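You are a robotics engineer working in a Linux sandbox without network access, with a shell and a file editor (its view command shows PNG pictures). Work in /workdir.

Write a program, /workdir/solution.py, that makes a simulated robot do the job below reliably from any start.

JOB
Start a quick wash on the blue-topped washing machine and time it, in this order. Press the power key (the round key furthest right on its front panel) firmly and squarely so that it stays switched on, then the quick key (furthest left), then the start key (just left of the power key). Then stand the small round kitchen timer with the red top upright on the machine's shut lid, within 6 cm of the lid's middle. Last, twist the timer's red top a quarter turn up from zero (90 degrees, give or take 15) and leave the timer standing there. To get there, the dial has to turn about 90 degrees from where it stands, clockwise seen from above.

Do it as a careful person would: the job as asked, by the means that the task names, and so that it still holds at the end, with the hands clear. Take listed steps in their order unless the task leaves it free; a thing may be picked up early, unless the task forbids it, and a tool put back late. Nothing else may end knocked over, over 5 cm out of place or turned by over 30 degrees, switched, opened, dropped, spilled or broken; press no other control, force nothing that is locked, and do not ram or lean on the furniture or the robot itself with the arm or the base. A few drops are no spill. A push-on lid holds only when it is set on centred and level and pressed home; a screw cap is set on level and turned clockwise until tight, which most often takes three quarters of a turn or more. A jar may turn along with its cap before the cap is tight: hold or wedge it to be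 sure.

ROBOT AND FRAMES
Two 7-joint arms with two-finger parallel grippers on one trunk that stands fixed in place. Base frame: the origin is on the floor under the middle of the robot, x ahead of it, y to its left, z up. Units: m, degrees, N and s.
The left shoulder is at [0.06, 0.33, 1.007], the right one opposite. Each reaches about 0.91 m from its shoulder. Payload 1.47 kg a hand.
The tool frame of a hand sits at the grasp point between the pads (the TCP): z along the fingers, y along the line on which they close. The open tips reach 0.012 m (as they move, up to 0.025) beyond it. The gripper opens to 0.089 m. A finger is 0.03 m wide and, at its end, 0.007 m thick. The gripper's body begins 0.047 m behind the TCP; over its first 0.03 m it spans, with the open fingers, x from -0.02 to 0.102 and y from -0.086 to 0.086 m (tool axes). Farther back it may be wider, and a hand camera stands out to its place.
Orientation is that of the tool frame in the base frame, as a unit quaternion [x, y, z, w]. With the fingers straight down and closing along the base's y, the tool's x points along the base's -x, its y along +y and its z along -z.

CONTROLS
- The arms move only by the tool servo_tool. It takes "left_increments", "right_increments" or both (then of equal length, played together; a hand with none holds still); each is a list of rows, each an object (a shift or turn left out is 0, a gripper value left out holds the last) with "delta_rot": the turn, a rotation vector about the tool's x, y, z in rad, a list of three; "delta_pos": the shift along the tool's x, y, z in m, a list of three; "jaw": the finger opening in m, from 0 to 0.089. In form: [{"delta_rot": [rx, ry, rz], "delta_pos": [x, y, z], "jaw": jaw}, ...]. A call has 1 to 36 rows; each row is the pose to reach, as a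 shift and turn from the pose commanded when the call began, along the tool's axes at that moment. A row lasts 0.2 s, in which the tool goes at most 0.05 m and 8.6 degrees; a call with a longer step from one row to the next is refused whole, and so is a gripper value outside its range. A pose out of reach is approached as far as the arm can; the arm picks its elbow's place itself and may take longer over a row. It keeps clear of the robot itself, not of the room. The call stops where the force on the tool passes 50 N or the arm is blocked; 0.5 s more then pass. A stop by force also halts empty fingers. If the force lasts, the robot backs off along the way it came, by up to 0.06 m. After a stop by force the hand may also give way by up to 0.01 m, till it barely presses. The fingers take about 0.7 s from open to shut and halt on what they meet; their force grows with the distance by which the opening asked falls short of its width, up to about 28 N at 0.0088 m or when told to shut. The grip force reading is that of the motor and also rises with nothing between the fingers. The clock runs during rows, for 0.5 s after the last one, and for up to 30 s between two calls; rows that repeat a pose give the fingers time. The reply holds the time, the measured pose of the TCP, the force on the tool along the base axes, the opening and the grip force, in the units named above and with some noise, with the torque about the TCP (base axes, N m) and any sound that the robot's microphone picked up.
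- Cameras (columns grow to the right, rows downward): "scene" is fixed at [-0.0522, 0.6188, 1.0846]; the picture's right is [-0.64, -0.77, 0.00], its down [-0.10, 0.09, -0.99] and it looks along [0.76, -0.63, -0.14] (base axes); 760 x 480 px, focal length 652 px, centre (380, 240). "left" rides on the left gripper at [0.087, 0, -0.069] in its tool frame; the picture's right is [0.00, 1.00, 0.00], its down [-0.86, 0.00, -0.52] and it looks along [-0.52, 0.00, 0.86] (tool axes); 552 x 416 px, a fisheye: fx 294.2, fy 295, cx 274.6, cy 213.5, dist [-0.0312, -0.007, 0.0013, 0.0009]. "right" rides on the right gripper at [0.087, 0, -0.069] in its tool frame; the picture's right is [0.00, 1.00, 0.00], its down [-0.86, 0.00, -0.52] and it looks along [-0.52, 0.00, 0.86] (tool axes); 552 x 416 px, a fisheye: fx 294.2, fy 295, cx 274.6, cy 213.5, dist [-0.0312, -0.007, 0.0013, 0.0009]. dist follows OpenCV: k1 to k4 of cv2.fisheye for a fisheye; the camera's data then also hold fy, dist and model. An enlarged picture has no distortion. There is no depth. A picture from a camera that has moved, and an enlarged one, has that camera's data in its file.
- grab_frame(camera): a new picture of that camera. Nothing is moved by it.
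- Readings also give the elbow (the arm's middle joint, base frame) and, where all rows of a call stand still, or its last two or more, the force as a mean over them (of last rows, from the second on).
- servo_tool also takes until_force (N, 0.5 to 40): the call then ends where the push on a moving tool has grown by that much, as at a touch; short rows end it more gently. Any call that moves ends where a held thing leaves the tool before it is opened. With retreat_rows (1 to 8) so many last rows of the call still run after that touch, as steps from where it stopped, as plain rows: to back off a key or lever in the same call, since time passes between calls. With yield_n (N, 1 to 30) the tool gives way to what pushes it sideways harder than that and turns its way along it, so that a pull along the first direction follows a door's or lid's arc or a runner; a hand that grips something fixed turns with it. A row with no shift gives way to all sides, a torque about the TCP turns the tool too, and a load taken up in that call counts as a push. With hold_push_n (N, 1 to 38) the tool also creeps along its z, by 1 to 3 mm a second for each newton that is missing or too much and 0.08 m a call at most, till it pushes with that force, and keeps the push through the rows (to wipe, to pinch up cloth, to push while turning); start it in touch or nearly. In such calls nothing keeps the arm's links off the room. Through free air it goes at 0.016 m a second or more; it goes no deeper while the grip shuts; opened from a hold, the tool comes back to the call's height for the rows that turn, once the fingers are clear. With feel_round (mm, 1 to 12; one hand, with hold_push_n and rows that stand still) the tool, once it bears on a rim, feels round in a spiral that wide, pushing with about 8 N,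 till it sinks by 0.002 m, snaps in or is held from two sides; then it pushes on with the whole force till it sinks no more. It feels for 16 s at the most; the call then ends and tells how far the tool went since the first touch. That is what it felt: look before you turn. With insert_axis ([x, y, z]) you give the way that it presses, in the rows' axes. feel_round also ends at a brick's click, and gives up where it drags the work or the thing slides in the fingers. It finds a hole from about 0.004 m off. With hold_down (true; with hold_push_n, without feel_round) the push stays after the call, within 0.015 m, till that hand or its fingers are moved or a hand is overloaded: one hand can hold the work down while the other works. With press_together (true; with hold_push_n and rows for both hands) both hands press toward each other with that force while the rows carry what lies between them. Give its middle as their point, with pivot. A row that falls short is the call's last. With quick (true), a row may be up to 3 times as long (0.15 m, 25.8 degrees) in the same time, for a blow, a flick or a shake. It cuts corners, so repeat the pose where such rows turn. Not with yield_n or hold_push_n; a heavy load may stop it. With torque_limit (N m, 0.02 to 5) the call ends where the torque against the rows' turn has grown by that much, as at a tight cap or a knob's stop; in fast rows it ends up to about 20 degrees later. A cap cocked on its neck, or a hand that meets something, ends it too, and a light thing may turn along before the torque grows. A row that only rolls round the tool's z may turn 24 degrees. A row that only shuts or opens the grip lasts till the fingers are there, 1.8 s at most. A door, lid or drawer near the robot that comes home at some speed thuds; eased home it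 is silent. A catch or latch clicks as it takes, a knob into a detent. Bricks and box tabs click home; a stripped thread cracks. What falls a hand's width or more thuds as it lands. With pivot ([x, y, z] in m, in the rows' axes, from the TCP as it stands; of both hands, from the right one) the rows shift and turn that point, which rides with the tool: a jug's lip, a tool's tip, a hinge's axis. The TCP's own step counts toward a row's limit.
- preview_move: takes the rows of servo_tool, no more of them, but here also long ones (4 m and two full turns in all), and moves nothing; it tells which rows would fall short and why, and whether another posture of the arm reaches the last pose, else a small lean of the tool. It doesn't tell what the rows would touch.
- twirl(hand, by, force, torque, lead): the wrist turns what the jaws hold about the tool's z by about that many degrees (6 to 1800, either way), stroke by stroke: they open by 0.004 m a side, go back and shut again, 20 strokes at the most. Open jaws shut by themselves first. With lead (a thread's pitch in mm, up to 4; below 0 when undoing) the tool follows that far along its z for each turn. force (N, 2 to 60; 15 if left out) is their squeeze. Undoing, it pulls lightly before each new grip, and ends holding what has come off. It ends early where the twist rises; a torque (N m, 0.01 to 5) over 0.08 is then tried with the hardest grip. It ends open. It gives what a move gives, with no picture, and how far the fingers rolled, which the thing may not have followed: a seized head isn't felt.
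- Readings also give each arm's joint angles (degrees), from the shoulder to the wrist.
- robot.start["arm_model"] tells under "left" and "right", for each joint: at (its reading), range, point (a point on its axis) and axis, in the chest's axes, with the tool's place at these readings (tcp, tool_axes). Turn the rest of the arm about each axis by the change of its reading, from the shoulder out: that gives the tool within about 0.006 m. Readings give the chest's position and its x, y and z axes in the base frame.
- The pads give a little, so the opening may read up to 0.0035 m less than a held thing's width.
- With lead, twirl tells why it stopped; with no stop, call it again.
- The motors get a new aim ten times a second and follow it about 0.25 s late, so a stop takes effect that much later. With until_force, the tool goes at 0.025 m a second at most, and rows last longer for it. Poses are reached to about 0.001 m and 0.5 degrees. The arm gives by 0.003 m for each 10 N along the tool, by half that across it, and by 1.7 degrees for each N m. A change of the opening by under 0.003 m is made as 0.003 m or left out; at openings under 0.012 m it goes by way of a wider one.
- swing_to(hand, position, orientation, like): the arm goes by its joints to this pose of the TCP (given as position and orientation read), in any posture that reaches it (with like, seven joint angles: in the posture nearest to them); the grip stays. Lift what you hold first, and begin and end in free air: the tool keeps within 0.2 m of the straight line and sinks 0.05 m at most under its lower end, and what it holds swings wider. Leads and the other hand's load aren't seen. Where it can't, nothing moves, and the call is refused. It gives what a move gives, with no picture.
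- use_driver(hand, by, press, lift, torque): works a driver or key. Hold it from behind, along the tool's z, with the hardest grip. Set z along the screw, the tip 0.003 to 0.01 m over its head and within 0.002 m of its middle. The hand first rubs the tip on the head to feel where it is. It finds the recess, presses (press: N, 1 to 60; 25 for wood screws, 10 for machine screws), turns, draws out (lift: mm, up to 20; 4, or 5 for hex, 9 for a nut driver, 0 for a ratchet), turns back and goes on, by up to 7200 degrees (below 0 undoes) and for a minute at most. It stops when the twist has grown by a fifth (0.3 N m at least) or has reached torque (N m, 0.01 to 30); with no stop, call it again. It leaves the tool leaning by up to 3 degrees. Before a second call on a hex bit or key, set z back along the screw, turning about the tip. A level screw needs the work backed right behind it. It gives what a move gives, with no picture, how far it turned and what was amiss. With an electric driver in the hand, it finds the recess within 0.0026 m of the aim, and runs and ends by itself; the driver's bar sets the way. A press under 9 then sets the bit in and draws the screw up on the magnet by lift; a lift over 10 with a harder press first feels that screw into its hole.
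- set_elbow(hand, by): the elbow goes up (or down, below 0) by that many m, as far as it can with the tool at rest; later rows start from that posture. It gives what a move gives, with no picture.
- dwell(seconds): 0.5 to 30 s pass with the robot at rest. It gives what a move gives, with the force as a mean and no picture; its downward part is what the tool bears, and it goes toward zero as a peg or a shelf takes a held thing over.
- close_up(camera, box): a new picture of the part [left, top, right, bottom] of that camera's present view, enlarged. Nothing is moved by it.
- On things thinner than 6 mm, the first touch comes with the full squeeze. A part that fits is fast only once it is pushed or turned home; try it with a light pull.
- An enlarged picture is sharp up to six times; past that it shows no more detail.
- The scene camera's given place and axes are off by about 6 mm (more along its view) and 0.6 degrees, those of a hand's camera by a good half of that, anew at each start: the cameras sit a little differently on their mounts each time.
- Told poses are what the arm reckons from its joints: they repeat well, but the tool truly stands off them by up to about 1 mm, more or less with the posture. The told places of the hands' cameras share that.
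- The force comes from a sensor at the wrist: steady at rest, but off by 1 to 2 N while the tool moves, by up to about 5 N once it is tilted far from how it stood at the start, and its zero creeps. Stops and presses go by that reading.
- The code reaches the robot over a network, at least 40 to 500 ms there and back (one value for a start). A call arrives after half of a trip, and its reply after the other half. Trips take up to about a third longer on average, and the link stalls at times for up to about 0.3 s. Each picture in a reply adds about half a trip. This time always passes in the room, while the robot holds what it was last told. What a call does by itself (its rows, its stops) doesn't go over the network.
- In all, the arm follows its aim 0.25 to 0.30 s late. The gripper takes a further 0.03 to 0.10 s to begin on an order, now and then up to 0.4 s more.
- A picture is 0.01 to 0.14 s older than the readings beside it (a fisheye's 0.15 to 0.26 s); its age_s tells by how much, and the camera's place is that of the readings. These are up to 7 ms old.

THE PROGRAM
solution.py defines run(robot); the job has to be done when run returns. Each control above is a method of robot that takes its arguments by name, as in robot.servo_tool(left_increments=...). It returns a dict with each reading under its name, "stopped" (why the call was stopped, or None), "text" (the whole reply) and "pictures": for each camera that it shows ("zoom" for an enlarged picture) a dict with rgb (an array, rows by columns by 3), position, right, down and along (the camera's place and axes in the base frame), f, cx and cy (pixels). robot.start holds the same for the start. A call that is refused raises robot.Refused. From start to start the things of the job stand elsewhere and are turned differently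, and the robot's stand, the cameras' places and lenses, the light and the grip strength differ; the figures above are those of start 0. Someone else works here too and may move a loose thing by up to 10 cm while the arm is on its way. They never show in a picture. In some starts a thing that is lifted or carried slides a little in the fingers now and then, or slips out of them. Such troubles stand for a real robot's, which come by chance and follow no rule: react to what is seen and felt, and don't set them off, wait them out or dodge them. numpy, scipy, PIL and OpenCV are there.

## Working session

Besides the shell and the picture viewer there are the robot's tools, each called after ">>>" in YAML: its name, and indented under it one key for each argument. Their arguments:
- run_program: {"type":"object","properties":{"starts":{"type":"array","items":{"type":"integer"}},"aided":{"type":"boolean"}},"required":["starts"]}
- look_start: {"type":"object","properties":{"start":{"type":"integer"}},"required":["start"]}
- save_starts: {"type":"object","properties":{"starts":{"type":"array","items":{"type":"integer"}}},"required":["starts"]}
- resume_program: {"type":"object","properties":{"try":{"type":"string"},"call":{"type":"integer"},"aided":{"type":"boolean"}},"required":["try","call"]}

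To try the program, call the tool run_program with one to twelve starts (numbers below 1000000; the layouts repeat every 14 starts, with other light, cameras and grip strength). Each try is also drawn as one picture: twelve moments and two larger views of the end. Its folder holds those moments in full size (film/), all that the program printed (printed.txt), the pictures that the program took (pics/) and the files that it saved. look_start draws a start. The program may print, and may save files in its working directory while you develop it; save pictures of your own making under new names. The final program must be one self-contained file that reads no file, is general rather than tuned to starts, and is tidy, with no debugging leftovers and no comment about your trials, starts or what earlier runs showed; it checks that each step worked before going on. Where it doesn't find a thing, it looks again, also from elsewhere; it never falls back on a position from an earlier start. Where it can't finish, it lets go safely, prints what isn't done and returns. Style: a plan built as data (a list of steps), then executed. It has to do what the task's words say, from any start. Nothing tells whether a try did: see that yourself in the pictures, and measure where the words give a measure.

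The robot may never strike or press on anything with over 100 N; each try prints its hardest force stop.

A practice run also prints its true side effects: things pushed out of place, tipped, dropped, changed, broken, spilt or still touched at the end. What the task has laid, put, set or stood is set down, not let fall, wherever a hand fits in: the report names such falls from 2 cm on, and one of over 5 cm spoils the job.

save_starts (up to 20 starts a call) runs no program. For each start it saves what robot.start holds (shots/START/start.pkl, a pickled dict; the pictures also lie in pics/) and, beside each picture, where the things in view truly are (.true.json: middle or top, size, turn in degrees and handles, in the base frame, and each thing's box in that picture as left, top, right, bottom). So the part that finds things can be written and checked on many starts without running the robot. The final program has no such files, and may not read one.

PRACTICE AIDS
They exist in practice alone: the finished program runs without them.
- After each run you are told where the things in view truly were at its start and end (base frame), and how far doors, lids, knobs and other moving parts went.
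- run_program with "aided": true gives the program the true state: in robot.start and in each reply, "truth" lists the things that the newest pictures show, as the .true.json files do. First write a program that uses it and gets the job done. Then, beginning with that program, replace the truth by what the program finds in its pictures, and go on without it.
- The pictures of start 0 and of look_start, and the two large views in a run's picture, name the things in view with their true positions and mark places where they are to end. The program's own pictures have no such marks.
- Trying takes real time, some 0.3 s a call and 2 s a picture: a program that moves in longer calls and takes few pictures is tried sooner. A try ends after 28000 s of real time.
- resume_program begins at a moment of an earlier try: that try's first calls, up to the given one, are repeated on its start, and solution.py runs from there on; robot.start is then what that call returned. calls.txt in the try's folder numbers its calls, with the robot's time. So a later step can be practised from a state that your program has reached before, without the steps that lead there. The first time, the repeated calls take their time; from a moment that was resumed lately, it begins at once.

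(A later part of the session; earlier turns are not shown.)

>>> run_program:
  starts: [4,7,8,9,10,11,12,13]
  aided: true

```text
start 4: the program ran to its end; ended at 200 s after 166 calls; force stops 0; side effects: none; picture: runs/012_start4/film.png
truly, at the start (base frame, m): washer power key middle [0.277, -0.561, 0.865], slid to -0.0 (shut 0.0, open 0.002); washer quick key middle [0.46, -0.323, 0.865], slid to -0.0 (shut 0.0, open 0.002); washer start key middle [0.329, -0.493, 0.865], slid to -0.0 (shut 0.0, open 0.002); kitchen timer middle [0.784, -0.324, 0.87], turned 144.0 degrees; washing machine middle [0.532, -0.567, 0.446], turned -128.0 degrees; dial middle [0.784, -0.324, 0.901], turned to 0.0 degrees (shut 0.0, open 355.0); washer lid middle [0.55, -0.581, 0.873], turned to -0.0 degrees (shut 0.0, open 92.0)
truly, at the end (base frame, m): washer power key middle [0.277, -0.561, 0.865], slid to -0.0 (shut 0.0, open 0.002); washer quick key middle [0.46, -0.323, 0.865], slid to -0.0 (shut 0.0, open 0.002); washer start key middle [0.329, -0.493, 0.865], slid to -0.0 (shut 0.0, open 0.002); kitchen timer middle [0.53, -0.574, 0.897], turned -83.0 degrees; washing machine middle [0.532, -0.567, 0.446], turned -128.0 degrees; dial middle [0.53, -0.574, 0.928], turned to 90.7 degrees (shut 0.0, open 355.0); washer lid middle [0.55, -0.581, 0.873], turned to -0.0 degrees (shut 0.0, open 92.0)
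truly, parts that move: washer power key slides from 0 (shut) to 2 (open) mm: -0 at the start, -0 to -0 on the way, -0 at the end; washer quick key slides from 0 (shut) to 2 (open) mm: -0 at the start, -0 to -0 on the way, -0 at the end; washer start key slides from 0 (shut) to 2 (open) mm: -0 at the start, -0 to -0 on the way, -0 at the end; dial turns from 0 (shut) to 355 (open) degrees: 0 at the start, 0 to 92 on the way, 90.7 at the end; washer lid turns from 0 (shut) to 92 (open) degrees: -0 at the start, -0 to -0 on the way, -0 at the end; gas regulator tap turns from 0 (shut) to 90 (open) degrees: 90 at the start, 90 to 90 on the way, 90 at the end; washer drum turns from 0 (shut) to 360 (open) degrees: 1009.1 at the start, 1009.1 to 1009.1 on the way, 1009.1 at the end
tilt 0 dial 0.0 err [-2.6  2.6  1. ]
 straddle_timer(,([0.533, -0.575, 0.94],-74.293,0.000)) -> True 
  #146 t170.7 r n1 0.0  at[0.5312, -0.5744, 0.9404] F[-0.6, 0.0, 0.3] T0.01 w0.0612/27.9 q[19, 20, -52, 105, 18, 64, 34] 
  #147 t171.9 r n1 0.085  at[0.5312, -0.5744, 0.9404] F[-0.2, -0.1, 0.0] T0.0 w0.0844/0.0 q[19, 20, -52, 105, 18, 64, 34] 
  #148 t175.6 r n15   at[0.5316, -0.5745, 0.9399] F[-0.2, -0.3, -0.1] T0.0 w0.0844/0.1 q[6, 16, -36, 105, 10, 63, -54] 
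  #149 t177.3 r n1 0.0  at[0.5317, -0.5746, 0.9402] F[0.4, 0.4, 0.2] T0.0 w0.0615/27.6 q[6, 16, -36, 105, 10, 63, -54] 
  #150 t178.6 r n3   at[0.5327, -0.5754, 0.9399] F[-5.0, 3.2, 19.3] T-0.02 w0.0615/27.9 q[5, 16, -36, 105, 10, 62, -54] 
  #151 t179.8 r n3   at[0.5327, -0.5754, 0.9398] F[-1.4, 0.4, 17.4] T-0.05 w0.0615/27.6 q[5, 16, -36, 105, 11, 62, -54] 
  #152 t181.0 r n3   at[0.5327, -0.5754, 0.9396] F[-0.8, 1.0, 18.9] T-0.07 w0.0615/27.8 q[5, 16, -36, 105, 11, 62, -54] 
  #153 t186.5 r n24   at[0.5326, -0.576, 0.9392] F[0.0, 0.2, 19.6] T0.14 w0.0615/27.8 q[18, 20, -51, 104, 17, 64, 34] 
  #154 t187.7 r n3   at[0.5296, -0.5745, 0.9397] F[0.4, -0.9, 0.4] T-0.02 w0.0615/27.9 q[19, 20, -53, 104, 18, 65, 34] 
  #155 t188.7 r n1 0.085  at[0.5295, -0.5741, 0.9392] F[0.2, 0.0, 0.0] T0.0 w0.0844/0.1 q[19, 20, -53, 104, 18, 65, 34] 
  #156 t190.2 r n4   at[0.5294, -0.5745, 0.9952] F[0.1, -0.1, 0.5] T0.0 w0.0844/0.0 q[20, 17, -54, 99, 14, 72, 36] 
 twist_dial(,93.725) -> 93.215 
  #158 t192.9 r n10   at[0.3747, -0.6001, 0.9952] F[0.0, 0.2, 0.1] T-0.01 w0.0844/0.1 q[10, -51, -52, 152, -54, 37, 22] 
 sight_timer -> S([0.5283, -0.5733, 0.8786],0.17) TRUE [0.53, -0.574, 0.88] ptr 187.0 tilt 0 dial 91.3 err [-1.7  0.7 -1.4]
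 pointer_bearing(S([0.5283, -0.5733, 0.8786],0.17)) -> 187.000 
 numeral_bearing(S([0.5283, -0.5733, 0.8786],0.17)) -> -23.389 
 read_dial -> (187.000,210.389) TRUE [0.53, -0.574, 0.88] ptr 187.0 tilt 0 dial 91.3
  #162 t195.4 r n5   at[0.4563, -0.5361, 0.9946] F[-0.2, 0.2, 0.4] T-0.03 w0.0844/0.0 q[18, -35, -46, 148, -51, 30, 37] 
  #163 t196.3 r n1 0.085  at[0.4564, -0.5359, 0.9946] F[-0.4, 0.1, 0.3] T-0.01 w0.0844/0.0 q[18, -35, -46, 148, -51, 30, 37] 
 sight_timer -> S([0.5274, -0.5738, 0.8793],0.38) TRUE [0.53, -0.574, 0.88] ptr 187.0 tilt 0 dial 91.0 err [-2.6  0.2 -0.7]
the dial stands at 90 degrees
done: wind the timer a quarter turn
  #166 t199.5 r n10   at[0.3804, -0.3296, 1.147] F[-0.1, -0.2, 0.3] T0.0 w0.0844/0.2 q[41, -33, -26, 113, -14, 97, 16] 
done: take the hands clear

start 7: the program ran to its end; ended at 268 s after 238 calls; force stops 0; side effects: none; picture: runs/012_start7/film.png
truly, at the start (base frame, m): washer power key middle [0.492, -0.251, 0.865], slid to -0.0 (shut 0.0, open 0.002); washer quick key middle [0.453, 0.047, 0.865], slid to -0.0 (shut 0.0, open 0.002); washer start key middle [0.481, -0.166, 0.865], slid to -0.0 (shut 0.0, open 0.002); kitchen timer middle [0.715, 0.277, 0.87], turned 79.0 degrees; washing machine middle [0.677, -0.075, 0.446], turned -83.0 degrees; dial middle [0.715, 0.277, 0.901], turned to 0.0 degrees (shut 0.0, open 355.0)
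truly, at the end (base frame, m): washer power key middle [0.492, -0.251, 0.865], slid to -0.0 (shut 0.0, open 0.002); washer quick key middle [0.453, 0.047, 0.865], slid to -0.0 (shut 0.0, open 0.002); washer start key middle [0.481, -0.166, 0.865], slid to -0.0 (shut 0.0, open 0.002); kitchen timer middle [0.682, -0.072, 0.897], turned 8.0 degrees; washing machine middle [0.677, -0.075, 0.446], turned -83.0 degrees; dial middle [0.682, -0.072, 0.928], turned to 87.3 degrees (shut 0.0, open 355.0); leftovers bowl middle [0.667, 0.398, 0.885], turned -87.0 degrees; prawn cracker packet middle [0.702, 0.524, 1.281], turned -165.0 degrees; ladle middle [0.747, 0.438, 1.038], turned -83.0 degrees; sweets packet middle [0.779, 0.417, 1.247], turned -83.0 degrees; pebble tile middle [0.714, 0.354, 0.848], turned -84.0 degrees
truly, parts that move: washer power key slides from 0 (shut) to 2 (open) mm: -0 at the start, -0 to -0 on the way, -0 at the end; washer quick key slides from 0 (shut) to 2 (open) mm: -0 at the start, -0 to -0 on the way, -0 at the end; washer start key slides from 0 (shut) to 2 (open) mm: -0 at the start, -0 to -0 on the way, -0 at the end; dial turns from 0 (shut) to 355 (open) degrees: 0 at the start, 0 to 89 on the way, 87.3 at the end; washer lid turns from 0 (shut) to 92 (open) degrees: -0 at the start, -0 to -0 on the way, -0 at the end; washer drum turns from 0 (shut) to 360 (open) degrees: 1197.7 at the start, 1197.7 to 1197.7 on the way, 1197.7 at the end
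 -10] 
  #217 t246.2 r n1 0.0  at[0.6818, -0.0722, 0.9424] F[-0.4, -0.3, 0.0] T0.01 w0.0611/28.0 q[30, 33, -10, 80, 8, 56, -10] 
  #218 t247.4 r n3   at[0.6833, -0.0716, 0.9422] F[-2.6, -0.1, 12.6] T-0.04 w0.0611/27.8 q[30, 33, -10, 80, 8, 55, -10] 
  #219 t248.7 r n3   at[0.6837, -0.0713, 0.9419] F[-2.9, -1.0, 17.0] T-0.03 w0.0611/27.9 q[30, 33, -10, 80, 8, 55, -10] 
  #220 t249.9 r n3   at[0.6838, -0.0713, 0.9419] F[-1.1, -1.0, 17.1] T-0.01 w0.0611/27.3 q[30, 32, -10, 81, 8, 54, -10] 
  #221 t251.1 r n3   at[0.6838, -0.0713, 0.9418] F[-0.6, -1.4, 18.1] T-0.03 w0.0611/28.1 q[29, 32, -10, 81, 8, 54, -10] 
  #222 t252.3 r n3   at[0.684, -0.0711, 0.9417] F[0.1, 0.3, 17.4] T0.11 w0.0611/28.1 q[32, 32, -13, 81, 7, 53, 1] 
  #223 t253.5 r n3   at[0.6825, -0.0715, 0.9414] F[1.4, -0.1, 6.2] T-0.04 w0.0611/28.0 q[32, 32, -13, 81, 7, 54, 2] 
  #224 t254.7 r n3   at[0.6824, -0.0712, 0.9416] F[1.0, -0.2, 2.6] T-0.01 w0.0611/27.7 q[32, 33, -13, 80, 7, 55, 2] 
  #225 t255.9 r n3   at[0.6818, -0.0711, 0.9417] F[-1.0, -0.2, 2.3] T0.02 w0.0611/28.0 q[32, 33, -13, 80, 7, 56, 2] 
  #226 t257.1 r n3   at[0.6811, -0.0716, 0.9419] F[-0.5, 0.3, 0.5] T0.03 w0.0611/27.3 q[32, 33, -13, 80, 7, 56, 2] 
  #227 t258.1 r n1 0.085  at[0.681, -0.0716, 0.9419] F[-0.5, -0.4, -0.2] T0.01 w0.0844/0.1 q[32, 33, -13, 80, 7, 56, 2] 
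  #228 t259.5 r n4   at[0.6705, -0.0753, 0.9949] F[-0.4, -0.3, -0.2] T0.01 w0.0844/0.0 q[32, 29, -13, 77, 6, 63, 2] 
 twist_dial(,10.909) -> 10.342 
  #230 t261.4 r n6   at[0.7029, -0.2093, 0.9943] F[-0.9, -0.3, -0.4] T0.01 w0.0844/0.0 q[17, 15, -8, 108, 23, 25, -30] 
 sight_timer -> S([0.6806, -0.0727, 0.8788],0.17) TRUE [0.682, -0.072, 0.88] ptr 278.0 tilt 0 dial 88.0 err [-1.4 -0.7 -1.2]
 pointer_bearing(S([0.6806, -0.0727, 0.8788],0.17)) -> 278.000 
 numeral_bearing(S([0.6806, -0.0727, 0.8788],0.17)) -> 10.039 
 read_dial -> (278.000,267.961) TRUE [0.682, -0.072, 0.88] ptr 278.0 tilt 0 dial 88.0
  #234 t263.7 r n7   at[0.6053, -0.1036, 0.9942] F[-0.8, -0.4, -0.4] T0.02 w0.0844/0.0 q[31, 3, -9, 124, 1, 18, -1] 
  #235 t264.4 r n1 0.085  at[0.6053, -0.1035, 0.9945] F[-0.8, -0.4, -0.4] T0.02 w0.0844/0.0 q[31, 3, -9, 124, 1, 18, -1] 
 sight_timer -> S([0.6805, -0.0726, 0.8792],0.29) TRUE [0.682, -0.072, 0.88] ptr 278.0 tilt 0 dial 87.6 err [-1.5 -0.6 -0.8]
the dial stands at 88 degrees
done: wind the timer a quarter turn
  #238 t268.2 r n13   at[0.3788, -0.3289, 1.1474] F[-0.2, -0.4, -0.1] T0.0 w0.0844/0.0 q[23, -30, -15, 114, -8, 95, 9] 
done: take the hands clear

start 8: the program ran to its end; ended at 159 s after 118 calls; force stops 0; side effects: none; picture: runs/012_start8/film.png
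truly, at the start (base frame, m): washer power key middle [0.242, -0.525, 0.865], slid to -0.0 (shut 0.0, open 0.002); washer quick key middle [0.425, -0.287, 0.865], slid to -0.0 (shut 0.0, open 0.002); washer start key middle [0.294, -0.458, 0.865], slid to -0.0 (shut 0.0, open 0.002); kitchen timer middle [0.786, -0.328, 0.87], turned -36.0 degrees; washing machine middle [0.497, -0.532, 0.446], turned -128.0 degrees; dial middle [0.786, -0.328, 0.901], turned to 0.0 degrees (shut 0.0, open 355.0)
truly, at the end (base frame, m): washer power key middle [0.242, -0.525, 0.865], slid to -0.0 (shut 0.0, open 0.002); washer quick key middle [0.425, -0.287, 0.865], slid to -0.0 (shut 0.0, open 0.002); washer start key middle [0.294, -0.458, 0.865], slid to -0.0 (shut 0.0, open 0.002); kitchen timer middle [0.5, -0.531, 0.897], turned -61.0 degrees; washing machine middle [0.497, -0.532, 0.446], turned -128.0 degrees; dial middle [0.5, -0.531, 0.928], turned to 90.8 degrees (shut 0.0, open 355.0); washer lid middle [0.515, -0.546, 0.873], turned to -0.0 degrees (shut 0.0, open 92.0)
truly, parts that move: washer power key slides from 0 (shut) to 2 (open) mm: -0 at the start, -0 to -0 on the way, -0 at the end; washer quick key slides from 0 (shut) to 2 (open) mm: -0 at the start, -0 to -0 on the way, -0 at the end; washer start key slides from 0 (shut) to 2 (open) mm: -0 at the start, -0 to -0 on the way, -0 at the end; dial turns from 0 (shut) to 355 (open) degrees: 0 at the start, 0 to 92.2 on the way, 90.8 at the end; washer lid turns from 0 (shut) to 92 (open) degrees: -0 at the start, -0 to -0 on the way, -0 at the end; washer drum turns from 0 (shut) to 360 (open) degrees: 1208.2 at the start, 1208.2 to 1208.2 on the way, 1208.2 at the end
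  #97 t127.1 r n1 0.0  at[0.5024, -0.5316, 0.9398] F[0.3, -0.1, 0.0] T0.01 w0.0613/26.0 q[-51, 5, 27, 116, -3, 60, 49] 
  #98 t128.3 r n1 0.085  at[0.5024, -0.5316, 0.9398] F[-0.1, 0.0, 0.0] T0.02 w0.0845/0.1 q[-51, 5, 27, 116, -3, 60, 49] 
  #99 t132.0 r n15   at[0.5021, -0.5311, 0.9398] F[-0.1, 0.0, 0.1] T0.01 w0.0845/0.0 q[-52, 5, 29, 116, -3, 60, -44] 
  #100 t134.0 r n1 0.0  at[0.5022, -0.5312, 0.9401] F[-0.2, 0.3, 0.7] T0.01 w0.0616/25.2 q[-52, 5, 29, 116, -3, 60, -44] 
  #101 t135.4 r n3   at[0.5035, -0.5319, 0.9401] F[-7.0, 1.8, 19.9] T0.04 w0.0616/25.7 q[-59, 6, 36, 116, -4, 59, -43] 
  #102 t136.7 r n3   at[0.5035, -0.5319, 0.94] F[-2.7, 1.4, 18.9] T0.03 w0.0616/26.0 q[-59, 6, 36, 116, -4, 59, -44] 
  #103 t138.0 r n3   at[0.5034, -0.532, 0.9399] F[0.1, 0.4, 18.1] T-0.04 w0.0616/25.9 q[-59, 6, 36, 116, -4, 59, -44] 
  #104 t143.6 r n24   at[0.5036, -0.5317, 0.9394] F[0.2, 0.4, 17.3] T0.09 w0.0616/26.2 q[-51, 6, 27, 116, -3, 59, 49] 
  #105 t144.9 r n3   at[0.501, -0.5302, 0.9393] F[1.3, 0.1, 2.2] T0.03 w0.0616/25.4 q[-51, 5, 27, 116, -3, 60, 49] 
  #106 t146.3 r n3   at[0.5005, -0.5312, 0.9392] F[-0.4, 0.5, 0.8] T0.02 w0.0616/25.5 q[-51, 5, 27, 116, -3, 60, 49] 
  #107 t147.4 r n1 0.085  at[0.5005, -0.5313, 0.9392] F[-0.1, -0.2, 0.0] T0.01 w0.0845/0.1 q[-51, 5, 27, 116, -3, 60, 49] 
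  #108 t148.9 r n4   at[0.5003, -0.5312, 0.9948] F[0.0, 0.0, 0.1] T0.02 w0.0845/0.0 q[-50, 2, 26, 110, -1, 68, 47] 
 twist_dial(,93.621) -> 93.181 
  #110 t151.9 r n10   at[0.3453, -0.5652, 0.9942] F[0.2, -0.1, 0.0] T0.02 w0.0845/0.0 q[-38, -44, -6, 163, 14, 29, -28] 
 sight_timer -> S([0.4993, -0.5306, 0.8787],0.16) TRUE [0.5, -0.531, 0.88] ptr 209.0 tilt 0 dial 91.5 err [-0.7  0.4 -1.3]
 pointer_bearing(S([0.4993, -0.5306, 0.8787],0.16)) -> 209.000 
 numeral_bearing(S([0.4993, -0.5306, 0.8787],0.16)) -> -1.652 
 read_dial -> (209.000,210.652) TRUE [0.5, -0.531, 0.88] ptr 209.0 tilt 0 dial 91.5
  #114 t155.0 r n6   at[0.4256, -0.4963, 0.9954] F[-0.1, -0.2, 0.1] T0.02 w0.0845/0.1 q[-35, -37, 12, 159, 17, 23, -12] 
  #115 t156.0 r n1 0.085  at[0.4255, -0.4965, 0.9954] F[0.0, -0.2, 0.0] T0.03 w0.0845/0.0 q[-35, -37, 12, 159, 17, 23, -12] 
 sight_timer -> S([0.4989, -0.5313, 0.8795],0.41) TRUE [0.5, -0.531, 0.88] ptr 209.0 tilt 0 dial 91.1 err [-1.1 -0.3 -0.5]
the dial stands at 91 degrees
done: wind the timer a quarter turn
  #118 t159.4 r n9   at[0.3794, -0.3305, 1.1474] F[-0.1, -0.1, 0.0] T0.01 w0.0845/0.1 q[-28, -30, 18, 114, 10, 96, -11] 
done: take the hands clear

start 9: the program ran to its end; ended at 300 s after 260 calls; force stops 0; side effects: none; picture: runs/012_start9/film.png
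truly, at the start (base frame, m): washer power key middle [0.542, -0.251, 0.865], slid to -0.0 (shut 0.0, open 0.002); washer quick key middle [0.503, 0.047, 0.865], slid to -0.0 (shut 0.0, open 0.002); washer start key middle [0.531, -0.166, 0.865], slid to -0.0 (shut 0.0, open 0.002); kitchen timer middle [0.773, 0.265, 0.87], turned -158.0 degrees; washing machine middle [0.727, -0.075, 0.446], turned -83.0 degrees; dial middle [0.773, 0.265, 0.901], turned to 0.0 degrees (shut 0.0, open 355.0)
truly, at the end (base frame, m): washer power key middle [0.542, -0.251, 0.865], slid to -0.0 (shut 0.0, open 0.002); washer quick key middle [0.503, 0.047, 0.865], slid to -0.0 (shut 0.0, open 0.002); washer start key middle [0.531, -0.166, 0.865], slid to -0.0 (shut 0.0, open 0.002); kitchen timer middle [0.734, -0.08, 0.897], turned -115.0 degrees; washing machine middle [0.727, -0.075, 0.446], turned -83.0 degrees; dial middle [0.734, -0.08, 0.928], turned to 90.8 degrees (shut 0.0, open 355.0); leftovers bowl middle [0.717, 0.398, 0.885], turned -87.0 degrees; prawn cracker packet middle [0.752, 0.524, 1.281], turned -165.0 degrees
truly, parts that move: washer power key slides from 0 (shut) to 2 (open) mm: -0 at the start, -0 to -0 on the way, -0 at the end; washer quick key slides from 0 (shut) to 2 (open) mm: -0 at the start, -0 to -0 on the way, -0 at the end; washer start key slides from 0 (shut) to 2 (open) mm: -0 at the start, -0 to -0 on the way, -0 at the end; dial turns from 0 (shut) to 355 (open) degrees: 0 at the start, 0 to 91.9 on the way, 90.8 at the end; washer lid turns from 0 (shut) to 92 (open) degrees: -0 at the start, -0 to -0 on the way, -0 at the end; washer drum turns from 0 (shut) to 360 (open) degrees: 1094.2 at the start, 1094.2 to 1094.2 on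 the way, 1094.2 at the end
T0.01 w0.0852/0.1 q[14, 44, 11, 61, -8, 63, -1] 
  #239 t275.0 r n1 0.0  at[0.7334, -0.0797, 0.9426] F[0.5, -0.2, 0.1] T0.01 w0.0616/19.8 q[14, 44, 11, 61, -8, 63, -1] 
  #240 t276.2 r n3   at[0.7342, -0.0795, 0.9421] F[-0.5, -1.0, 9.2] T-0.06 w0.0616/19.4 q[14, 44, 11, 62, -8, 62, -1] 
  #241 t277.5 r n3   at[0.7343, -0.0794, 0.942] F[-2.3, -1.8, 12.7] T0.07 w0.0616/19.8 q[14, 44, 11, 62, -8, 62, -1] 
  #242 t278.7 r n3   at[0.7342, -0.0794, 0.942] F[-0.9, -0.6, 13.4] T-0.01 w0.0616/19.9 q[14, 44, 11, 62, -8, 62, -1] 
  #243 t279.9 r n3   at[0.7342, -0.0795, 0.9419] F[-1.5, -0.6, 14.5] T0.04 w0.0616/20.0 q[14, 44, 11, 62, -8, 62, -1] 
  #244 t280.9 r n2   at[0.7341, -0.0791, 0.9418] F[-1.8, -1.5, 14.3] T0.13 w0.0616/20.1 q[16, 44, 9, 62, -8, 61, 7] 
  #245 t282.2 r n3   at[0.7328, -0.0797, 0.9419] F[1.4, 0.3, 5.7] T0.0 w0.0616/19.8 q[16, 44, 9, 62, -8, 62, 7] 
  #246 t283.4 r n3   at[0.7326, -0.0798, 0.9419] F[0.0, 0.1, 2.9] T0.01 w0.0616/20.1 q[16, 44, 9, 62, -8, 62, 7] 
  #247 t284.6 r n3   at[0.7324, -0.0804, 0.9422] F[0.8, 0.8, 2.2] T0.03 w0.0616/20.1 q[15, 44, 9, 62, -8, 63, 7] 
  #248 t286.6 r n3   at[0.7315, -0.0807, 0.9424] F[0.0, -0.4, -0.5] T0.01 w0.0616/19.8 q[16, 44, 9, 62, -8, 63, 7] 
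  #249 t288.7 r n1 0.085  at[0.7318, -0.0806, 0.9426] F[0.3, -0.6, 0.0] T0.01 w0.0848/0.0 q[16, 44, 9, 62, -8, 63, 7] 
  #250 t290.1 r n4   at[0.7213, -0.083, 0.9955] F[0.2, -0.5, 0.1] T0.02 w0.0848/0.0 q[16, 41, 9, 58, -7, 70, 7] 
 twist_dial(,7.363) -> 7.491 
  #252 t292.2 r n7   at[0.5792, -0.0349, 0.9946] F[0.6, -0.5, -0.1] T0.06 w0.0848/0.0 q[20, 4, 10, 122, -18, 21, 25] 
 sight_timer -> S([0.7334, -0.0816, 0.8781],0.30) TRUE [0.734, -0.08, 0.88] ptr 155.0 tilt 0 dial 91.5 err [-0.6 -1.6 -1.9]
 pointer_bearing(S([0.7334, -0.0816, 0.8781],0.30)) -> 155.000 
 numeral_bearing(S([0.7334, -0.0816, 0.8781],0.30)) -> 4.328 
 read_dial -> (155.000,150.672) TRUE [0.734, -0.08, 0.88] ptr 155.0 tilt 0 dial 91.5
  #256 t294.8 r n6   at[0.6575, -0.1097, 0.9948] F[0.8, -0.5, 0.0] T0.08 w0.0848/0.1 q[11, 11, 9, 114, -4, 20, 3] 
  #257 t295.6 r n1 0.085  at[0.6574, -0.1097, 0.9949] F[0.6, -0.6, 0.4] T0.07 w0.0848/0.1 q[11, 11, 9, 114, -4, 20, 3] 
 sight_timer -> S([0.7319, -0.0821, 0.8787],0.29) TRUE [0.734, -0.08, 0.88] ptr 155.0 tilt 0 dial 91.1 err [-2.1 -2.1 -1.3]
the dial stands at 91 degrees
done: wind the timer a quarter turn
  #260 t299.5 r n14   at[0.3792, -0.3299, 1.1477] F[0.2, -0.7, 0.6] T0.01 w0.0848/0.1 q[0, -28, 0, 114, 0, 95, 0] 
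done: take the hands clear

start 10: the program ran to its end; ended at 301 s after 183 calls; force stops 0; side effects: none; picture: runs/012_start10/film.png
truly, at the start (base frame, m): washer power key middle [0.542, -0.251, 0.865], slid to -0.0 (shut 0.0, open 0.002); washer quick key middle [0.503, 0.047, 0.865], slid to -0.0 (shut 0.0, open 0.002); washer start key middle [0.531, -0.166, 0.865], slid to -0.0 (shut 0.0, open 0.002); kitchen timer middle [0.773, 0.252, 0.87], turned -156.0 degrees; washing machine middle [0.727, -0.075, 0.446], turned -83.0 degrees; dial middle [0.773, 0.252, 0.901], turned to 0.0 degrees (shut 0.0, open 355.0)
truly, at the end (base frame, m): washer power key middle [0.542, -0.251, 0.865], slid to -0.0 (shut 0.0, open 0.002); washer quick key middle [0.503, 0.047, 0.865], slid to -0.0 (shut 0.0, open 0.002); washer start key middle [0.531, -0.166, 0.865], slid to -0.0 (shut 0.0, open 0.002); kitchen timer middle [0.727, -0.075, 0.897], turned -118.0 degrees; washing machine middle [0.727, -0.075, 0.446], turned -83.0 degrees; dial middle [0.727, -0.075, 0.928], turned to 88.4 degrees (shut 0.0, open 355.0); fried fish piece middle [0.695, 0.398, 0.884], turned -90.0 degrees; leftovers bowl middle [0.717, 0.397, 0.885], turned -87.0 degrees; fried fish piece middle [0.718, 0.398, 0.873], turned -91.0 degrees; prawn cracker packet middle [0.752, 0.524, 1.281], turned -165.0 degrees; fried fish piece middle [0.737, 0.398, 0.885], turned -92.0 degrees
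truly, parts that move: washer power key slides from 0 (shut) to 2 (open) mm: -0 at the start, -0 to -0 on the way, -0 at the end; washer quick key slides from 0 (shut) to 2 (open) mm: -0 at the start, -0 to -0 on the way, -0 at the end; washer start key slides from 0 (shut) to 2 (open) mm: -0 at the start, -0 to -0 on the way, -0 at the end; dial turns from 0 (shut) to 355 (open) degrees: 0 at the start, 0 to 90.3 on the way, 88.4 at the end; washer lid turns from 0 (shut) to 92 (open) degrees: -0 at the start, -0 to -0 on the way, -0 at the end; washer drum turns from 0 (shut) to 360 (open) degrees: 1202.9 at the start, 1202.9 to 1202.9 on the way, 1202.9 at the end
4, 43, 13, 63, -11, 63, 10] 
  #162 t269.5 r n4   at[0.726, -0.0754, 0.942] F[-0.1, -0.1, -0.1] T0.01 w0.0848/0.0 q[10, 44, 17, 63, -13, 63, 1] 
  #163 t271.6 r n1 0.0  at[0.726, -0.0754, 0.9421] F[-0.3, -0.3, 0.1] T0.01 w0.0612/27.7 q[10, 44, 17, 63, -13, 63, 1] 
  #164 t273.1 r n3   at[0.7268, -0.0748, 0.9421] F[-3.6, 0.1, 12.7] T-0.02 w0.0612/27.6 q[10, 44, 17, 64, -13, 62, 1] 
  #165 t274.7 r n3   at[0.727, -0.0745, 0.942] F[0.3, -2.8, 15.0] T-0.03 w0.0612/28.3 q[10, 43, 17, 64, -13, 61, 2] 
  #166 t276.4 r n3   at[0.7272, -0.0745, 0.9417] F[-2.1, -1.0, 18.9] T-0.08 w0.0612/28.2 q[10, 43, 17, 65, -13, 61, 2] 
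  #167 t277.9 r n3   at[0.7278, -0.0743, 0.9415] F[-0.6, 0.2, 18.5] T0.12 w0.0612/28.1 q[12, 43, 15, 65, -13, 61, 10] 
  #168 t279.5 r n3   at[0.7266, -0.0751, 0.9415] F[2.0, 1.0, 5.6] T0.01 w0.0612/27.5 q[12, 43, 15, 64, -13, 62, 10] 
  #169 t281.2 r n3   at[0.7267, -0.075, 0.9417] F[-1.3, -0.7, 3.7] T0.0 w0.0612/27.6 q[12, 44, 15, 63, -13, 63, 10] 
  #170 t282.8 r n3   at[0.7261, -0.075, 0.9418] F[1.4, 0.1, 2.3] T0.0 w0.0612/27.3 q[12, 43, 15, 63, -13, 63, 10] 
  #171 t284.5 r n3   at[0.7261, -0.075, 0.9419] F[0.2, -0.3, 1.2] T0.01 w0.0612/27.2 q[12, 44, 15, 63, -13, 63, 10] 
  #172 t285.9 r n1 0.085  at[0.7261, -0.075, 0.9418] F[0.1, -0.1, 0.0] T0.01 w0.0844/0.0 q[12, 44, 15, 63, -13, 63, 10] 
  #173 t287.8 r n4   at[0.7153, -0.0778, 0.9962] F[0.1, -0.3, 0.0] T0.01 w0.0844/0.1 q[13, 40, 15, 60, -12, 70, 10] 
 twist_dial(,8.912) -> 8.449 
  #175 t290.6 r n7   at[0.5726, -0.0319, 0.9951] F[-0.1, 0.2, -0.1] T-0.02 w0.0844/0.0 q[13, 4, 17, 123, -18, 20, 25] 
 sight_timer -> S([0.7276, -0.0758, 0.8775],0.24) TRUE [0.727, -0.075, 0.88] ptr 152.0 tilt 0 dial 89.4 err [ 0.6 -0.8 -2.5]
 pointer_bearing(S([0.7276, -0.0758, 0.8775],0.24)) -> 152.000 
 numeral_bearing(S([0.7276, -0.0758, 0.8775],0.24)) -> 3.428 
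 read_dial -> (152.000,148.572) TRUE [0.727, -0.075, 0.88] ptr 152.0 tilt 0 dial 89.4
  #179 t294.8 r n6   at[0.6518, -0.105, 0.9949] F[-0.1, -0.2, 0.0] T0.01 w0.0844/0.0 q[5, 11, 16, 115, -6, 20, 4] 
  #180 t296.0 r n1 0.085  at[0.6516, -0.1049, 0.9949] F[-0.1, -0.2, 0.0] T0.01 w0.0844/0.0 q[5, 11, 16, 115, -6, 20, 4] 
 sight_timer -> S([0.726, -0.0757, 0.8787],0.28) TRUE [0.727, -0.075, 0.88] ptr 152.0 tilt 0 dial 88.8 err [-1.  -0.7 -1.3]
the dial stands at 89 degrees
done: wind the timer a quarter turn
  #183 t301.0 r n13   at[0.3795, -0.3295, 1.1485] F[-0.1, -0.2, 0.0] T0.0 w0.0844/0.0 q[-4, -28, 3, 113, 1, 95, -1] 
done: take the hands clear

start 11: the program ran to its end; ended at 203 s after 160 calls; force stops 0; side effects: none; picture: runs/012_start11/film.png
truly, at the start (base frame, m): washer power key middle [0.492, -0.251, 0.865], slid to -0.0 (shut 0.0, open 0.002); washer quick key middle [0.453, 0.047, 0.865], slid to -0.0 (shut 0.0, open 0.002); washer start key middle [0.481, -0.166, 0.865], slid to -0.0 (shut 0.0, open 0.002); kitchen timer middle [0.634, 0.258, 0.87], turned 70.0 degrees; washing machine middle [0.677, -0.075, 0.446], turned -83.0 degrees; dial middle [0.634, 0.258, 0.901], turned to 0.0 degrees (shut 0.0, open 355.0)
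truly, at the end (base frame, m): washer power key middle [0.492, -0.251, 0.865], slid to -0.0 (shut 0.0, open 0.002); washer quick key middle [0.453, 0.047, 0.865], slid to -0.0 (shut 0.0, open 0.002); washer start key middle [0.481, -0.166, 0.865], slid to -0.0 (shut 0.0, open 0.002); kitchen timer middle [0.667, -0.073, 0.897], turned 31.0 degrees; washing machine middle [0.677, -0.075, 0.446], turned -83.0 degrees; dial middle [0.667, -0.073, 0.928], turned to 88.4 degrees (shut 0.0, open 355.0); fried fish piece middle [0.645, 0.398, 0.884], turned -90.0 degrees; leftovers bowl middle [0.667, 0.398, 0.885], turned -87.0 degrees; prawn cracker packet middle [0.702, 0.524, 1.281], turned -165.0 degrees; fried fish piece middle [0.668, 0.398, 0.873], turned -91.0 degrees; fried fish piece middle [0.687, 0.398, 0.885], turned -92.0 degrees; ladle middle [0.747, 0.438, 1.038], turned -83.0 degrees; sweets packet middle [0.779, 0.417, 1.247], turned -83.0 degrees
truly, parts that move: washer power key slides from 0 (shut) to 2 (open) mm: -0 at the start, -0 to -0 on the way, -0 at the end; washer quick key slides from 0 (shut) to 2 (open) mm: -0 at the start, -0 to -0 on the way, -0 at the end; washer start key slides from 0 (shut) to 2 (open) mm: -0 at the start, -0 to -0 on the way, -0 at the end; dial turns from 0 (shut) to 355 (open) degrees: 0 at the start, 0 to 89.8 on the way, 88.4 at the end; washer lid turns from 0 (shut) to 92 (open) degrees: -0 at the start, -0 to -0 on the way, -0 at the end
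0] 
  #139 t178.6 r n1 0.085  at[0.6658, -0.0732, 0.9398] F[0.3, -0.4, -0.3] T0.0 w0.0843/0.0 q[14, 42, 14, 63, -9, 77, 11] 
  #140 t180.0 r n4   at[0.6656, -0.0731, 0.9396] F[0.1, -0.2, 0.0] T0.0 w0.0843/0.1 q[14, 42, 16, 63, -11, 77, -1] 
  #141 t181.8 r n1 0.0  at[0.6656, -0.0732, 0.9397] F[-0.4, -0.5, -0.1] T-0.01 w0.0619/27.4 q[14, 42, 16, 63, -11, 77, -1] 
  #142 t183.0 r n3   at[0.6663, -0.0726, 0.9395] F[-2.6, -3.8, 13.9] T0.04 w0.0619/28.1 q[13, 42, 16, 63, -11, 76, -1] 
  #143 t184.3 r n3   at[0.6665, -0.0726, 0.9394] F[-3.6, -1.2, 17.3] T0.09 w0.0619/27.9 q[13, 41, 16, 64, -11, 76, -1] 
  #144 t185.5 r n3   at[0.6665, -0.0726, 0.9393] F[-1.7, -1.1, 17.7] T0.07 w0.0619/28.2 q[13, 41, 16, 64, -11, 75, -1] 
  #145 t187.1 r n4   at[0.6667, -0.0722, 0.9393] F[0.2, 0.1, 17.4] T0.1 w0.0619/28.2 q[14, 41, 14, 65, -10, 75, 10] 
  #146 t188.3 r n3   at[0.6659, -0.0728, 0.9393] F[1.3, 0.0, 5.0] T-0.02 w0.0619/28.1 q[15, 41, 14, 64, -10, 76, 11] 
  #147 t189.6 r n3   at[0.6651, -0.0734, 0.9395] F[1.2, 0.1, 2.1] T-0.01 w0.0619/27.9 q[15, 41, 14, 64, -10, 76, 11] 
  #148 t190.8 r n3   at[0.6651, -0.0734, 0.9396] F[-0.2, -0.3, 0.4] T0.01 w0.0619/27.7 q[15, 42, 14, 63, -10, 77, 11] 
  #149 t192.0 r n1 0.085  at[0.6656, -0.0738, 0.9395] F[0.0, -0.4, -0.4] T-0.01 w0.0847/0.1 q[15, 42, 14, 63, -10, 77, 11] 
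  #150 t193.5 r n4   at[0.6659, -0.0738, 0.9947] F[0.3, -0.3, -0.4] T-0.01 w0.0847/0.0 q[16, 43, 14, 52, -9, 86, 10] 
 twist_dial(,12.329) -> 12.164 
  #152 t195.6 r n7   at[0.6891, -0.21, 0.9953] F[0.4, -0.8, -0.6] T0.07 w0.0847/0.1 q[-11, 13, 22, 112, 9, 23, -21] 
 sight_timer -> S([0.6655, -0.0738, 0.8787],0.19) TRUE [0.667, -0.073, 0.88] ptr 301.0 tilt 0 dial 89.1 err [-1.5 -0.8 -1.3]
 pointer_bearing(S([0.6655, -0.0738, 0.8787],0.19)) -> 301.000 
 numeral_bearing(S([0.6655, -0.0738, 0.8787],0.19)) -> -27.277 
 read_dial -> (301.000,328.277) TRUE [0.667, -0.073, 0.88] ptr 301.0 tilt 0 dial 89.1
  #156 t198.1 r n7   at[0.5904, -0.1046, 0.9945] F[0.6, -0.9, -0.7] T0.09 w0.0847/0.1 q[-2, 0, 25, 127, -1, 18, 1] 
  #157 t198.9 r n1 0.085  at[0.5905, -0.1047, 0.9947] F[0.6, -0.8, -0.4] T0.08 w0.0847/0.2 q[-2, 0, 25, 127, -1, 18, 1] 
 sight_timer -> S([0.6656, -0.0738, 0.8783],0.38) TRUE [0.667, -0.073, 0.88] ptr 301.0 tilt 0 dial 88.8 err [-1.4 -0.8 -1.7]
the dial stands at 88 degrees
done: wind the timer a quarter turn
  #160 t202.5 r n12   at[0.3788, -0.3294, 1.1462] F[0.1, -0.5, -0.5] T0.0 w0.0847/0.1 q[-10, -28, 6, 114, 3, 94, -3] 
done: take the hands clear

start 12: the program ran to its end; ended at 237 s after 176 calls; force stops 0; side effects: none; picture: runs/012_start12/film.png
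truly, at the start (base frame, m): washer power key middle [0.492, -0.301, 0.865], slid to -0.0 (shut 0.0, open 0.002); washer quick key middle [0.453, -0.003, 0.865], slid to -0.0 (shut 0.0, open 0.002); washer start key middle [0.481, -0.216, 0.865], slid to -0.0 (shut 0.0, open 0.002); kitchen timer middle [0.752, 0.193, 0.87], turned -160.0 degrees; washing machine middle [0.677, -0.125, 0.446], turned -83.0 degrees; dial middle [0.752, 0.193, 0.901], turned to 0.0 degrees (shut 0.0, open 355.0); washer lid middle [0.7, -0.122, 0.873], turned to -0.0 degrees (shut 0.0, open 92.0)
truly, at the end (base frame, m): washer power key middle [0.492, -0.301, 0.865], slid to -0.0 (shut 0.0, open 0.002); washer quick key middle [0.453, -0.003, 0.865], slid to -0.0 (shut 0.0, open 0.002); washer start key middle [0.481, -0.216, 0.865], slid to -0.0 (shut 0.0, open 0.002); kitchen timer middle [0.68, -0.123, 0.897], turned -103.0 degrees; washing machine middle [0.677, -0.125, 0.446], turned -83.0 degrees; dial middle [0.68, -0.123, 0.928], turned to 89.1 degrees (shut 0.0, open 355.0); prawn cracker packet middle [0.702, 0.474, 1.281], turned -165.0 degrees; leftovers bowl middle [0.667, 0.348, 0.885], turned -87.0 degrees; ladle middle [0.747, 0.388, 1.038], turned -83.0 degrees; fried fish piece middle [0.687, 0.348, 0.885], turned -92.0 degrees; sweets packet middle [0.779, 0.367, 1.247], turned -83.0 degrees; mung bean packet middle [0.708, 0.577, 1.271], turned -59.0 degrees
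truly, parts that move: washer power key slides from 0 (shut) to 2 (open) mm: -0 at the start, -0 to -0 on the way, -0 at the end; washer quick key slides from 0 (shut) to 2 (open) mm: -0 at the start, -0 to -0 on the way, -0 at the end; washer start key slides from 0 (shut) to 2 (open) mm: -0 at the start, -0 to -0 on the way, -0 at the end; dial turns from 0 (shut) to 355 (open) degrees: 0 at the start, 0 to 90.6 on the way, 89.1 at the end; washer lid turns from 0 (shut) to 92 (open) degrees: -0 at the start, -0 to -0 on the way, -0 at the end; washer drum turns from 0 (shut) to 360 (open) degrees: 1192.5 at the start, 1192.5 to 1192.5 on the way, 1192.5 at the end
2, 29, 65, -20, 77, 14] 
  #155 t211.8 r n1 0.085  at[0.6794, -0.1236, 0.9392] F[-0.2, -0.3, 0.7] T0.0 w0.0848/0.1 q[1, 42, 29, 65, -20, 77, 14] 
  #156 t213.3 r n4   at[0.6794, -0.1234, 0.9395] F[-0.3, -0.2, 0.4] T0.0 w0.0848/0.0 q[0, 43, 30, 65, -21, 77, 5] 
  #157 t215.1 r n1 0.0  at[0.6795, -0.1235, 0.9397] F[-0.3, 0.0, 0.5] T0.02 w0.0612/27.6 q[0, 43, 30, 65, -21, 77, 5] 
  #158 t216.4 r n3   at[0.6802, -0.1229, 0.9397] F[-2.0, -1.9, 14.3] T-0.03 w0.0612/27.8 q[0, 42, 30, 66, -20, 76, 5] 
  #159 t217.8 r n3   at[0.6805, -0.1228, 0.9396] F[-3.5, -1.3, 18.0] T-0.05 w0.0612/27.8 q[0, 42, 30, 66, -20, 76, 5] 
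  #160 t219.0 r n3   at[0.6806, -0.1228, 0.9395] F[-1.6, -0.7, 18.7] T-0.1 w0.0612/28.3 q[0, 42, 30, 67, -20, 75, 5] 
  #161 t220.3 r n3   at[0.6806, -0.1224, 0.9394] F[-1.9, -0.6, 18.7] T-0.06 w0.0612/28.0 q[1, 42, 28, 67, -19, 75, 14] 
  #162 t221.7 r n3   at[0.6795, -0.1233, 0.9392] F[1.3, 0.2, 5.3] T-0.02 w0.0612/27.9 q[1, 42, 28, 67, -19, 76, 14] 
  #163 t223.0 r n3   at[0.6788, -0.1236, 0.9393] F[0.9, 0.1, 2.7] T0.0 w0.0612/27.4 q[1, 42, 28, 66, -19, 76, 14] 
  #164 t224.3 r n3   at[0.6788, -0.1236, 0.9394] F[-0.1, -0.1, 1.1] T0.0 w0.0612/27.5 q[1, 42, 28, 66, -19, 77, 14] 
  #165 t225.6 r n1 0.085  at[0.6789, -0.1235, 0.9394] F[-0.1, -0.2, 0.4] T0.01 w0.0844/0.1 q[2, 42, 28, 66, -19, 77, 14] 
  #166 t227.1 r n4   at[0.6785, -0.1236, 0.9952] F[-0.2, -0.1, 0.4] T0.0 w0.0844/0.0 q[4, 42, 28, 56, -18, 86, 13] 
 twist_dial(,9.743) -> 9.516 
  #168 t229.3 r n7   at[0.5275, -0.0734, 0.9955] F[1.0, 0.4, 0.2] T-0.02 w0.0844/0.0 q[-10, -10, 39, 136, -3, 18, 14] 
 sight_timer -> S([0.6795, -0.124, 0.8783],0.32) TRUE [0.68, -0.123, 0.88] ptr 167.0 tilt 0 dial 89.8 err [-0.5 -1.  -1.7]
 pointer_bearing(S([0.6795, -0.124, 0.8783],0.32)) -> 168.000 
 numeral_bearing(S([0.6795, -0.124, 0.8783],0.32)) -> 17.893 
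 read_dial -> (168.000,150.107) TRUE [0.68, -0.123, 0.88] ptr 167.0 tilt 0 dial 89.8
  #172 t232.2 r n6   at[0.6024, -0.1499, 0.9945] F[0.7, 0.2, 0.0] T-0.02 w0.0844/0.0 q[-12, -1, 31, 128, 1, 18, -1] 
  #173 t233.2 r n1 0.085  at[0.6023, -0.1498, 0.9944] F[0.8, 0.3, 0.0] T-0.02 w0.0844/0.0 q[-12, -1, 31, 128, 1, 18, -1] 
 sight_timer -> S([0.6786, -0.1236, 0.8792],0.34) TRUE [0.68, -0.123, 0.88] ptr 167.0 tilt 0 dial 89.4 err [-1.4 -0.6 -0.8]
the dial stands at 90 degrees
done: wind the timer a quarter turn
  #176 t236.9 r n12   at[0.3792, -0.3296, 1.1477] F[-0.3, -0.1, 0.4] T0.0 w0.0844/0.1 q[-19, -29, 13, 114, 6, 95, -7] 
done: take the hands clear

start 13: the program ran to its end; ended at 417 s after 347 calls; force stops 0; side effects: none; picture: runs/012_start13/film.png
truly, at the start (base frame, m): washer power key middle [0.492, -0.301, 0.865], slid to -0.0 (shut 0.0, open 0.002); washer quick key middle [0.453, -0.003, 0.865], slid to -0.0 (shut 0.0, open 0.002); washer start key middle [0.481, -0.216, 0.865], slid to -0.0 (shut 0.0, open 0.002); kitchen timer middle [0.742, 0.199, 0.87], turned -171.0 degrees; washing machine middle [0.677, -0.125, 0.446], turned -83.0 degrees; dial middle [0.742, 0.199, 0.901], turned to 0.0 degrees (shut 0.0, open 355.0); fried fish piece middle [0.645, 0.348, 0.884], turned -90.0 degrees
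truly, at the end (base frame, m): washer power key middle [0.492, -0.301, 0.865], slid to -0.0 (shut 0.0, open 0.002); washer quick key middle [0.453, -0.003, 0.865], slid to -0.0 (shut 0.0, open 0.002); washer start key middle [0.481, -0.216, 0.865], slid to -0.0 (shut 0.0, open 0.002); kitchen timer middle [0.673, -0.128, 0.897], turned -155.0 degrees; washing machine middle [0.677, -0.125, 0.446], turned -83.0 degrees; dial middle [0.673, -0.128, 0.928], turned to 87.5 degrees (shut 0.0, open 355.0); prawn cracker packet middle [0.702, 0.474, 1.281], turned -165.0 degrees; leftovers bowl middle [0.667, 0.348, 0.885], turned -87.0 degrees; ladle middle [0.747, 0.388, 1.038], turned -83.0 degrees; sweets packet middle [0.779, 0.367, 1.247], turned -83.0 degrees; bamboo basket middle [0.757, 0.556, 1.249], turned -83.0 degrees; pebble tile middle [0.714, 0.304, 0.848], turned -84.0 degrees
truly, parts that move: washer power key slides from 0 (shut) to 2 (open) mm: -0 at the start, -0 to -0 on the way, -0 at the end; washer quick key slides from 0 (shut) to 2 (open) mm: -0 at the start, -0 to -0 on the way, -0 at the end; washer start key slides from 0 (shut) to 2 (open) mm: -0 at the start, -0 to -0 on the way, -0 at the end; dial turns from 0 (shut) to 355 (open) degrees: 0 at the start, 0 to 89 on the way, 87.5 at the end; washer lid turns from 0 (shut) to 92 (open) degrees: -0 at the start, -0 to -0 on the way, -0 at the end; washer drum turns from 0 (shut) to 360 (open) degrees: 1182 at the start, 1182 to 1182 on the way, 1182 at the end
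q[-8, 44, 44, 68, -30, 78, 20] 
  #326 t391.1 r n4   at[0.674, -0.127, 0.94] F[0.3, 0.5, 0.3] T0.02 w0.085/0.2 q[-9, 45, 46, 68, -31, 78, 11] 
  #327 t393.0 r n1 0.0  at[0.674, -0.127, 0.9401] F[0.5, 0.6, 0.2] T0.01 w0.0616/21.0 q[-9, 45, 46, 68, -31, 78, 11] 
  #328 t394.2 r n3   at[0.6749, -0.1267, 0.94] F[-3.2, -0.6, 12.9] T-0.03 w0.0616/20.7 q[-9, 45, 46, 68, -31, 78, 10] 
  #329 t395.5 r n3   at[0.675, -0.1267, 0.9399] F[-3.2, -1.9, 15.4] T-0.03 w0.0616/20.5 q[-9, 45, 46, 69, -31, 78, 10] 
  #330 t396.8 r n3   at[0.6749, -0.1267, 0.9399] F[1.5, 1.4, 13.9] T0.07 w0.0616/21.2 q[-10, 44, 46, 69, -31, 77, 10] 
  #331 t398.1 r n3   at[0.6749, -0.1267, 0.9399] F[-1.7, -0.8, 16.0] T-0.01 w0.0616/20.9 q[-9, 44, 46, 69, -31, 77, 10] 
  #332 t399.4 r n3   at[0.6749, -0.1265, 0.9396] F[0.2, 0.1, 15.2] T0.16 w0.0616/20.6 q[-8, 44, 44, 69, -30, 76, 20] 
  #333 t401.0 r n3   at[0.6733, -0.1275, 0.9394] F[0.6, 1.3, 3.7] T0.01 w0.0616/21.3 q[-8, 44, 43, 69, -29, 77, 20] 
  #334 t402.3 r n3   at[0.6729, -0.1279, 0.9394] F[1.0, 0.8, 2.7] T0.05 w0.0616/20.8 q[-8, 44, 43, 69, -29, 77, 20] 
  #335 t404.4 r n3   at[0.6729, -0.128, 0.9398] F[0.4, 0.8, 0.3] T0.02 w0.0616/20.8 q[-8, 44, 43, 69, -29, 78, 20] 
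  #336 t406.3 r n1 0.085  at[0.6729, -0.128, 0.9398] F[0.2, 0.1, 0.0] T0.02 w0.085/0.1 q[-8, 44, 43, 69, -29, 78, 20] 
  #337 t407.7 r n4   at[0.6724, -0.1273, 0.9952] F[0.0, 0.5, 0.1] T0.02 w0.085/0.1 q[-5, 43, 43, 60, -28, 86, 18] 
 twist_dial(,9.920) -> 9.872 
  #339 t409.9 r n7   at[0.6008, -0.0093, 0.9954] F[0.3, 0.4, 0.6] T-0.01 w0.085/0.0 q[-14, 15, 49, 112, -40, 29, 43] 
 sight_timer -> S([0.6724, -0.1294, 0.8781],0.28) TRUE [0.673, -0.128, 0.88] ptr 115.0 tilt 0 dial 88.2 err [-0.6 -1.4 -1.9]
 pointer_bearing(S([0.6724, -0.1294, 0.8781],0.28)) -> 115.000 
 numeral_bearing(S([0.6724, -0.1294, 0.8781],0.28)) -> 27.159 
 read_dial -> (115.000,87.841) TRUE [0.673, -0.128, 0.88] ptr 115.0 tilt 0 dial 88.2
  #343 t412.7 r n7   at[0.5954, -0.1548, 0.9941] F[0.3, 0.4, 0.2] T-0.01 w0.085/0.1 q[-35, -4, 53, 130, 9, 17, -6] 
  #344 t413.6 r n1 0.085  at[0.5955, -0.1546, 0.9942] F[0.4, 0.9, 0.2] T-0.04 w0.085/0.1 q[-35, -4, 53, 130, 8, 17, -6] 
 sight_timer -> S([0.6713, -0.1285, 0.8792],0.40) TRUE [0.673, -0.128, 0.88] ptr 115.0 tilt 0 dial 87.9 err [-1.7 -0.5 -0.8]
the dial stands at 88 degrees
done: wind the timer a quarter turn
  #347 t417.2 r n12   at[0.3779, -0.3299, 1.146] F[0.3, 0.4, 0.3] T0.02 w0.085/0.2 q[-37, -33, 24, 114, 13, 96, -15] 
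done: take the hands clear
```

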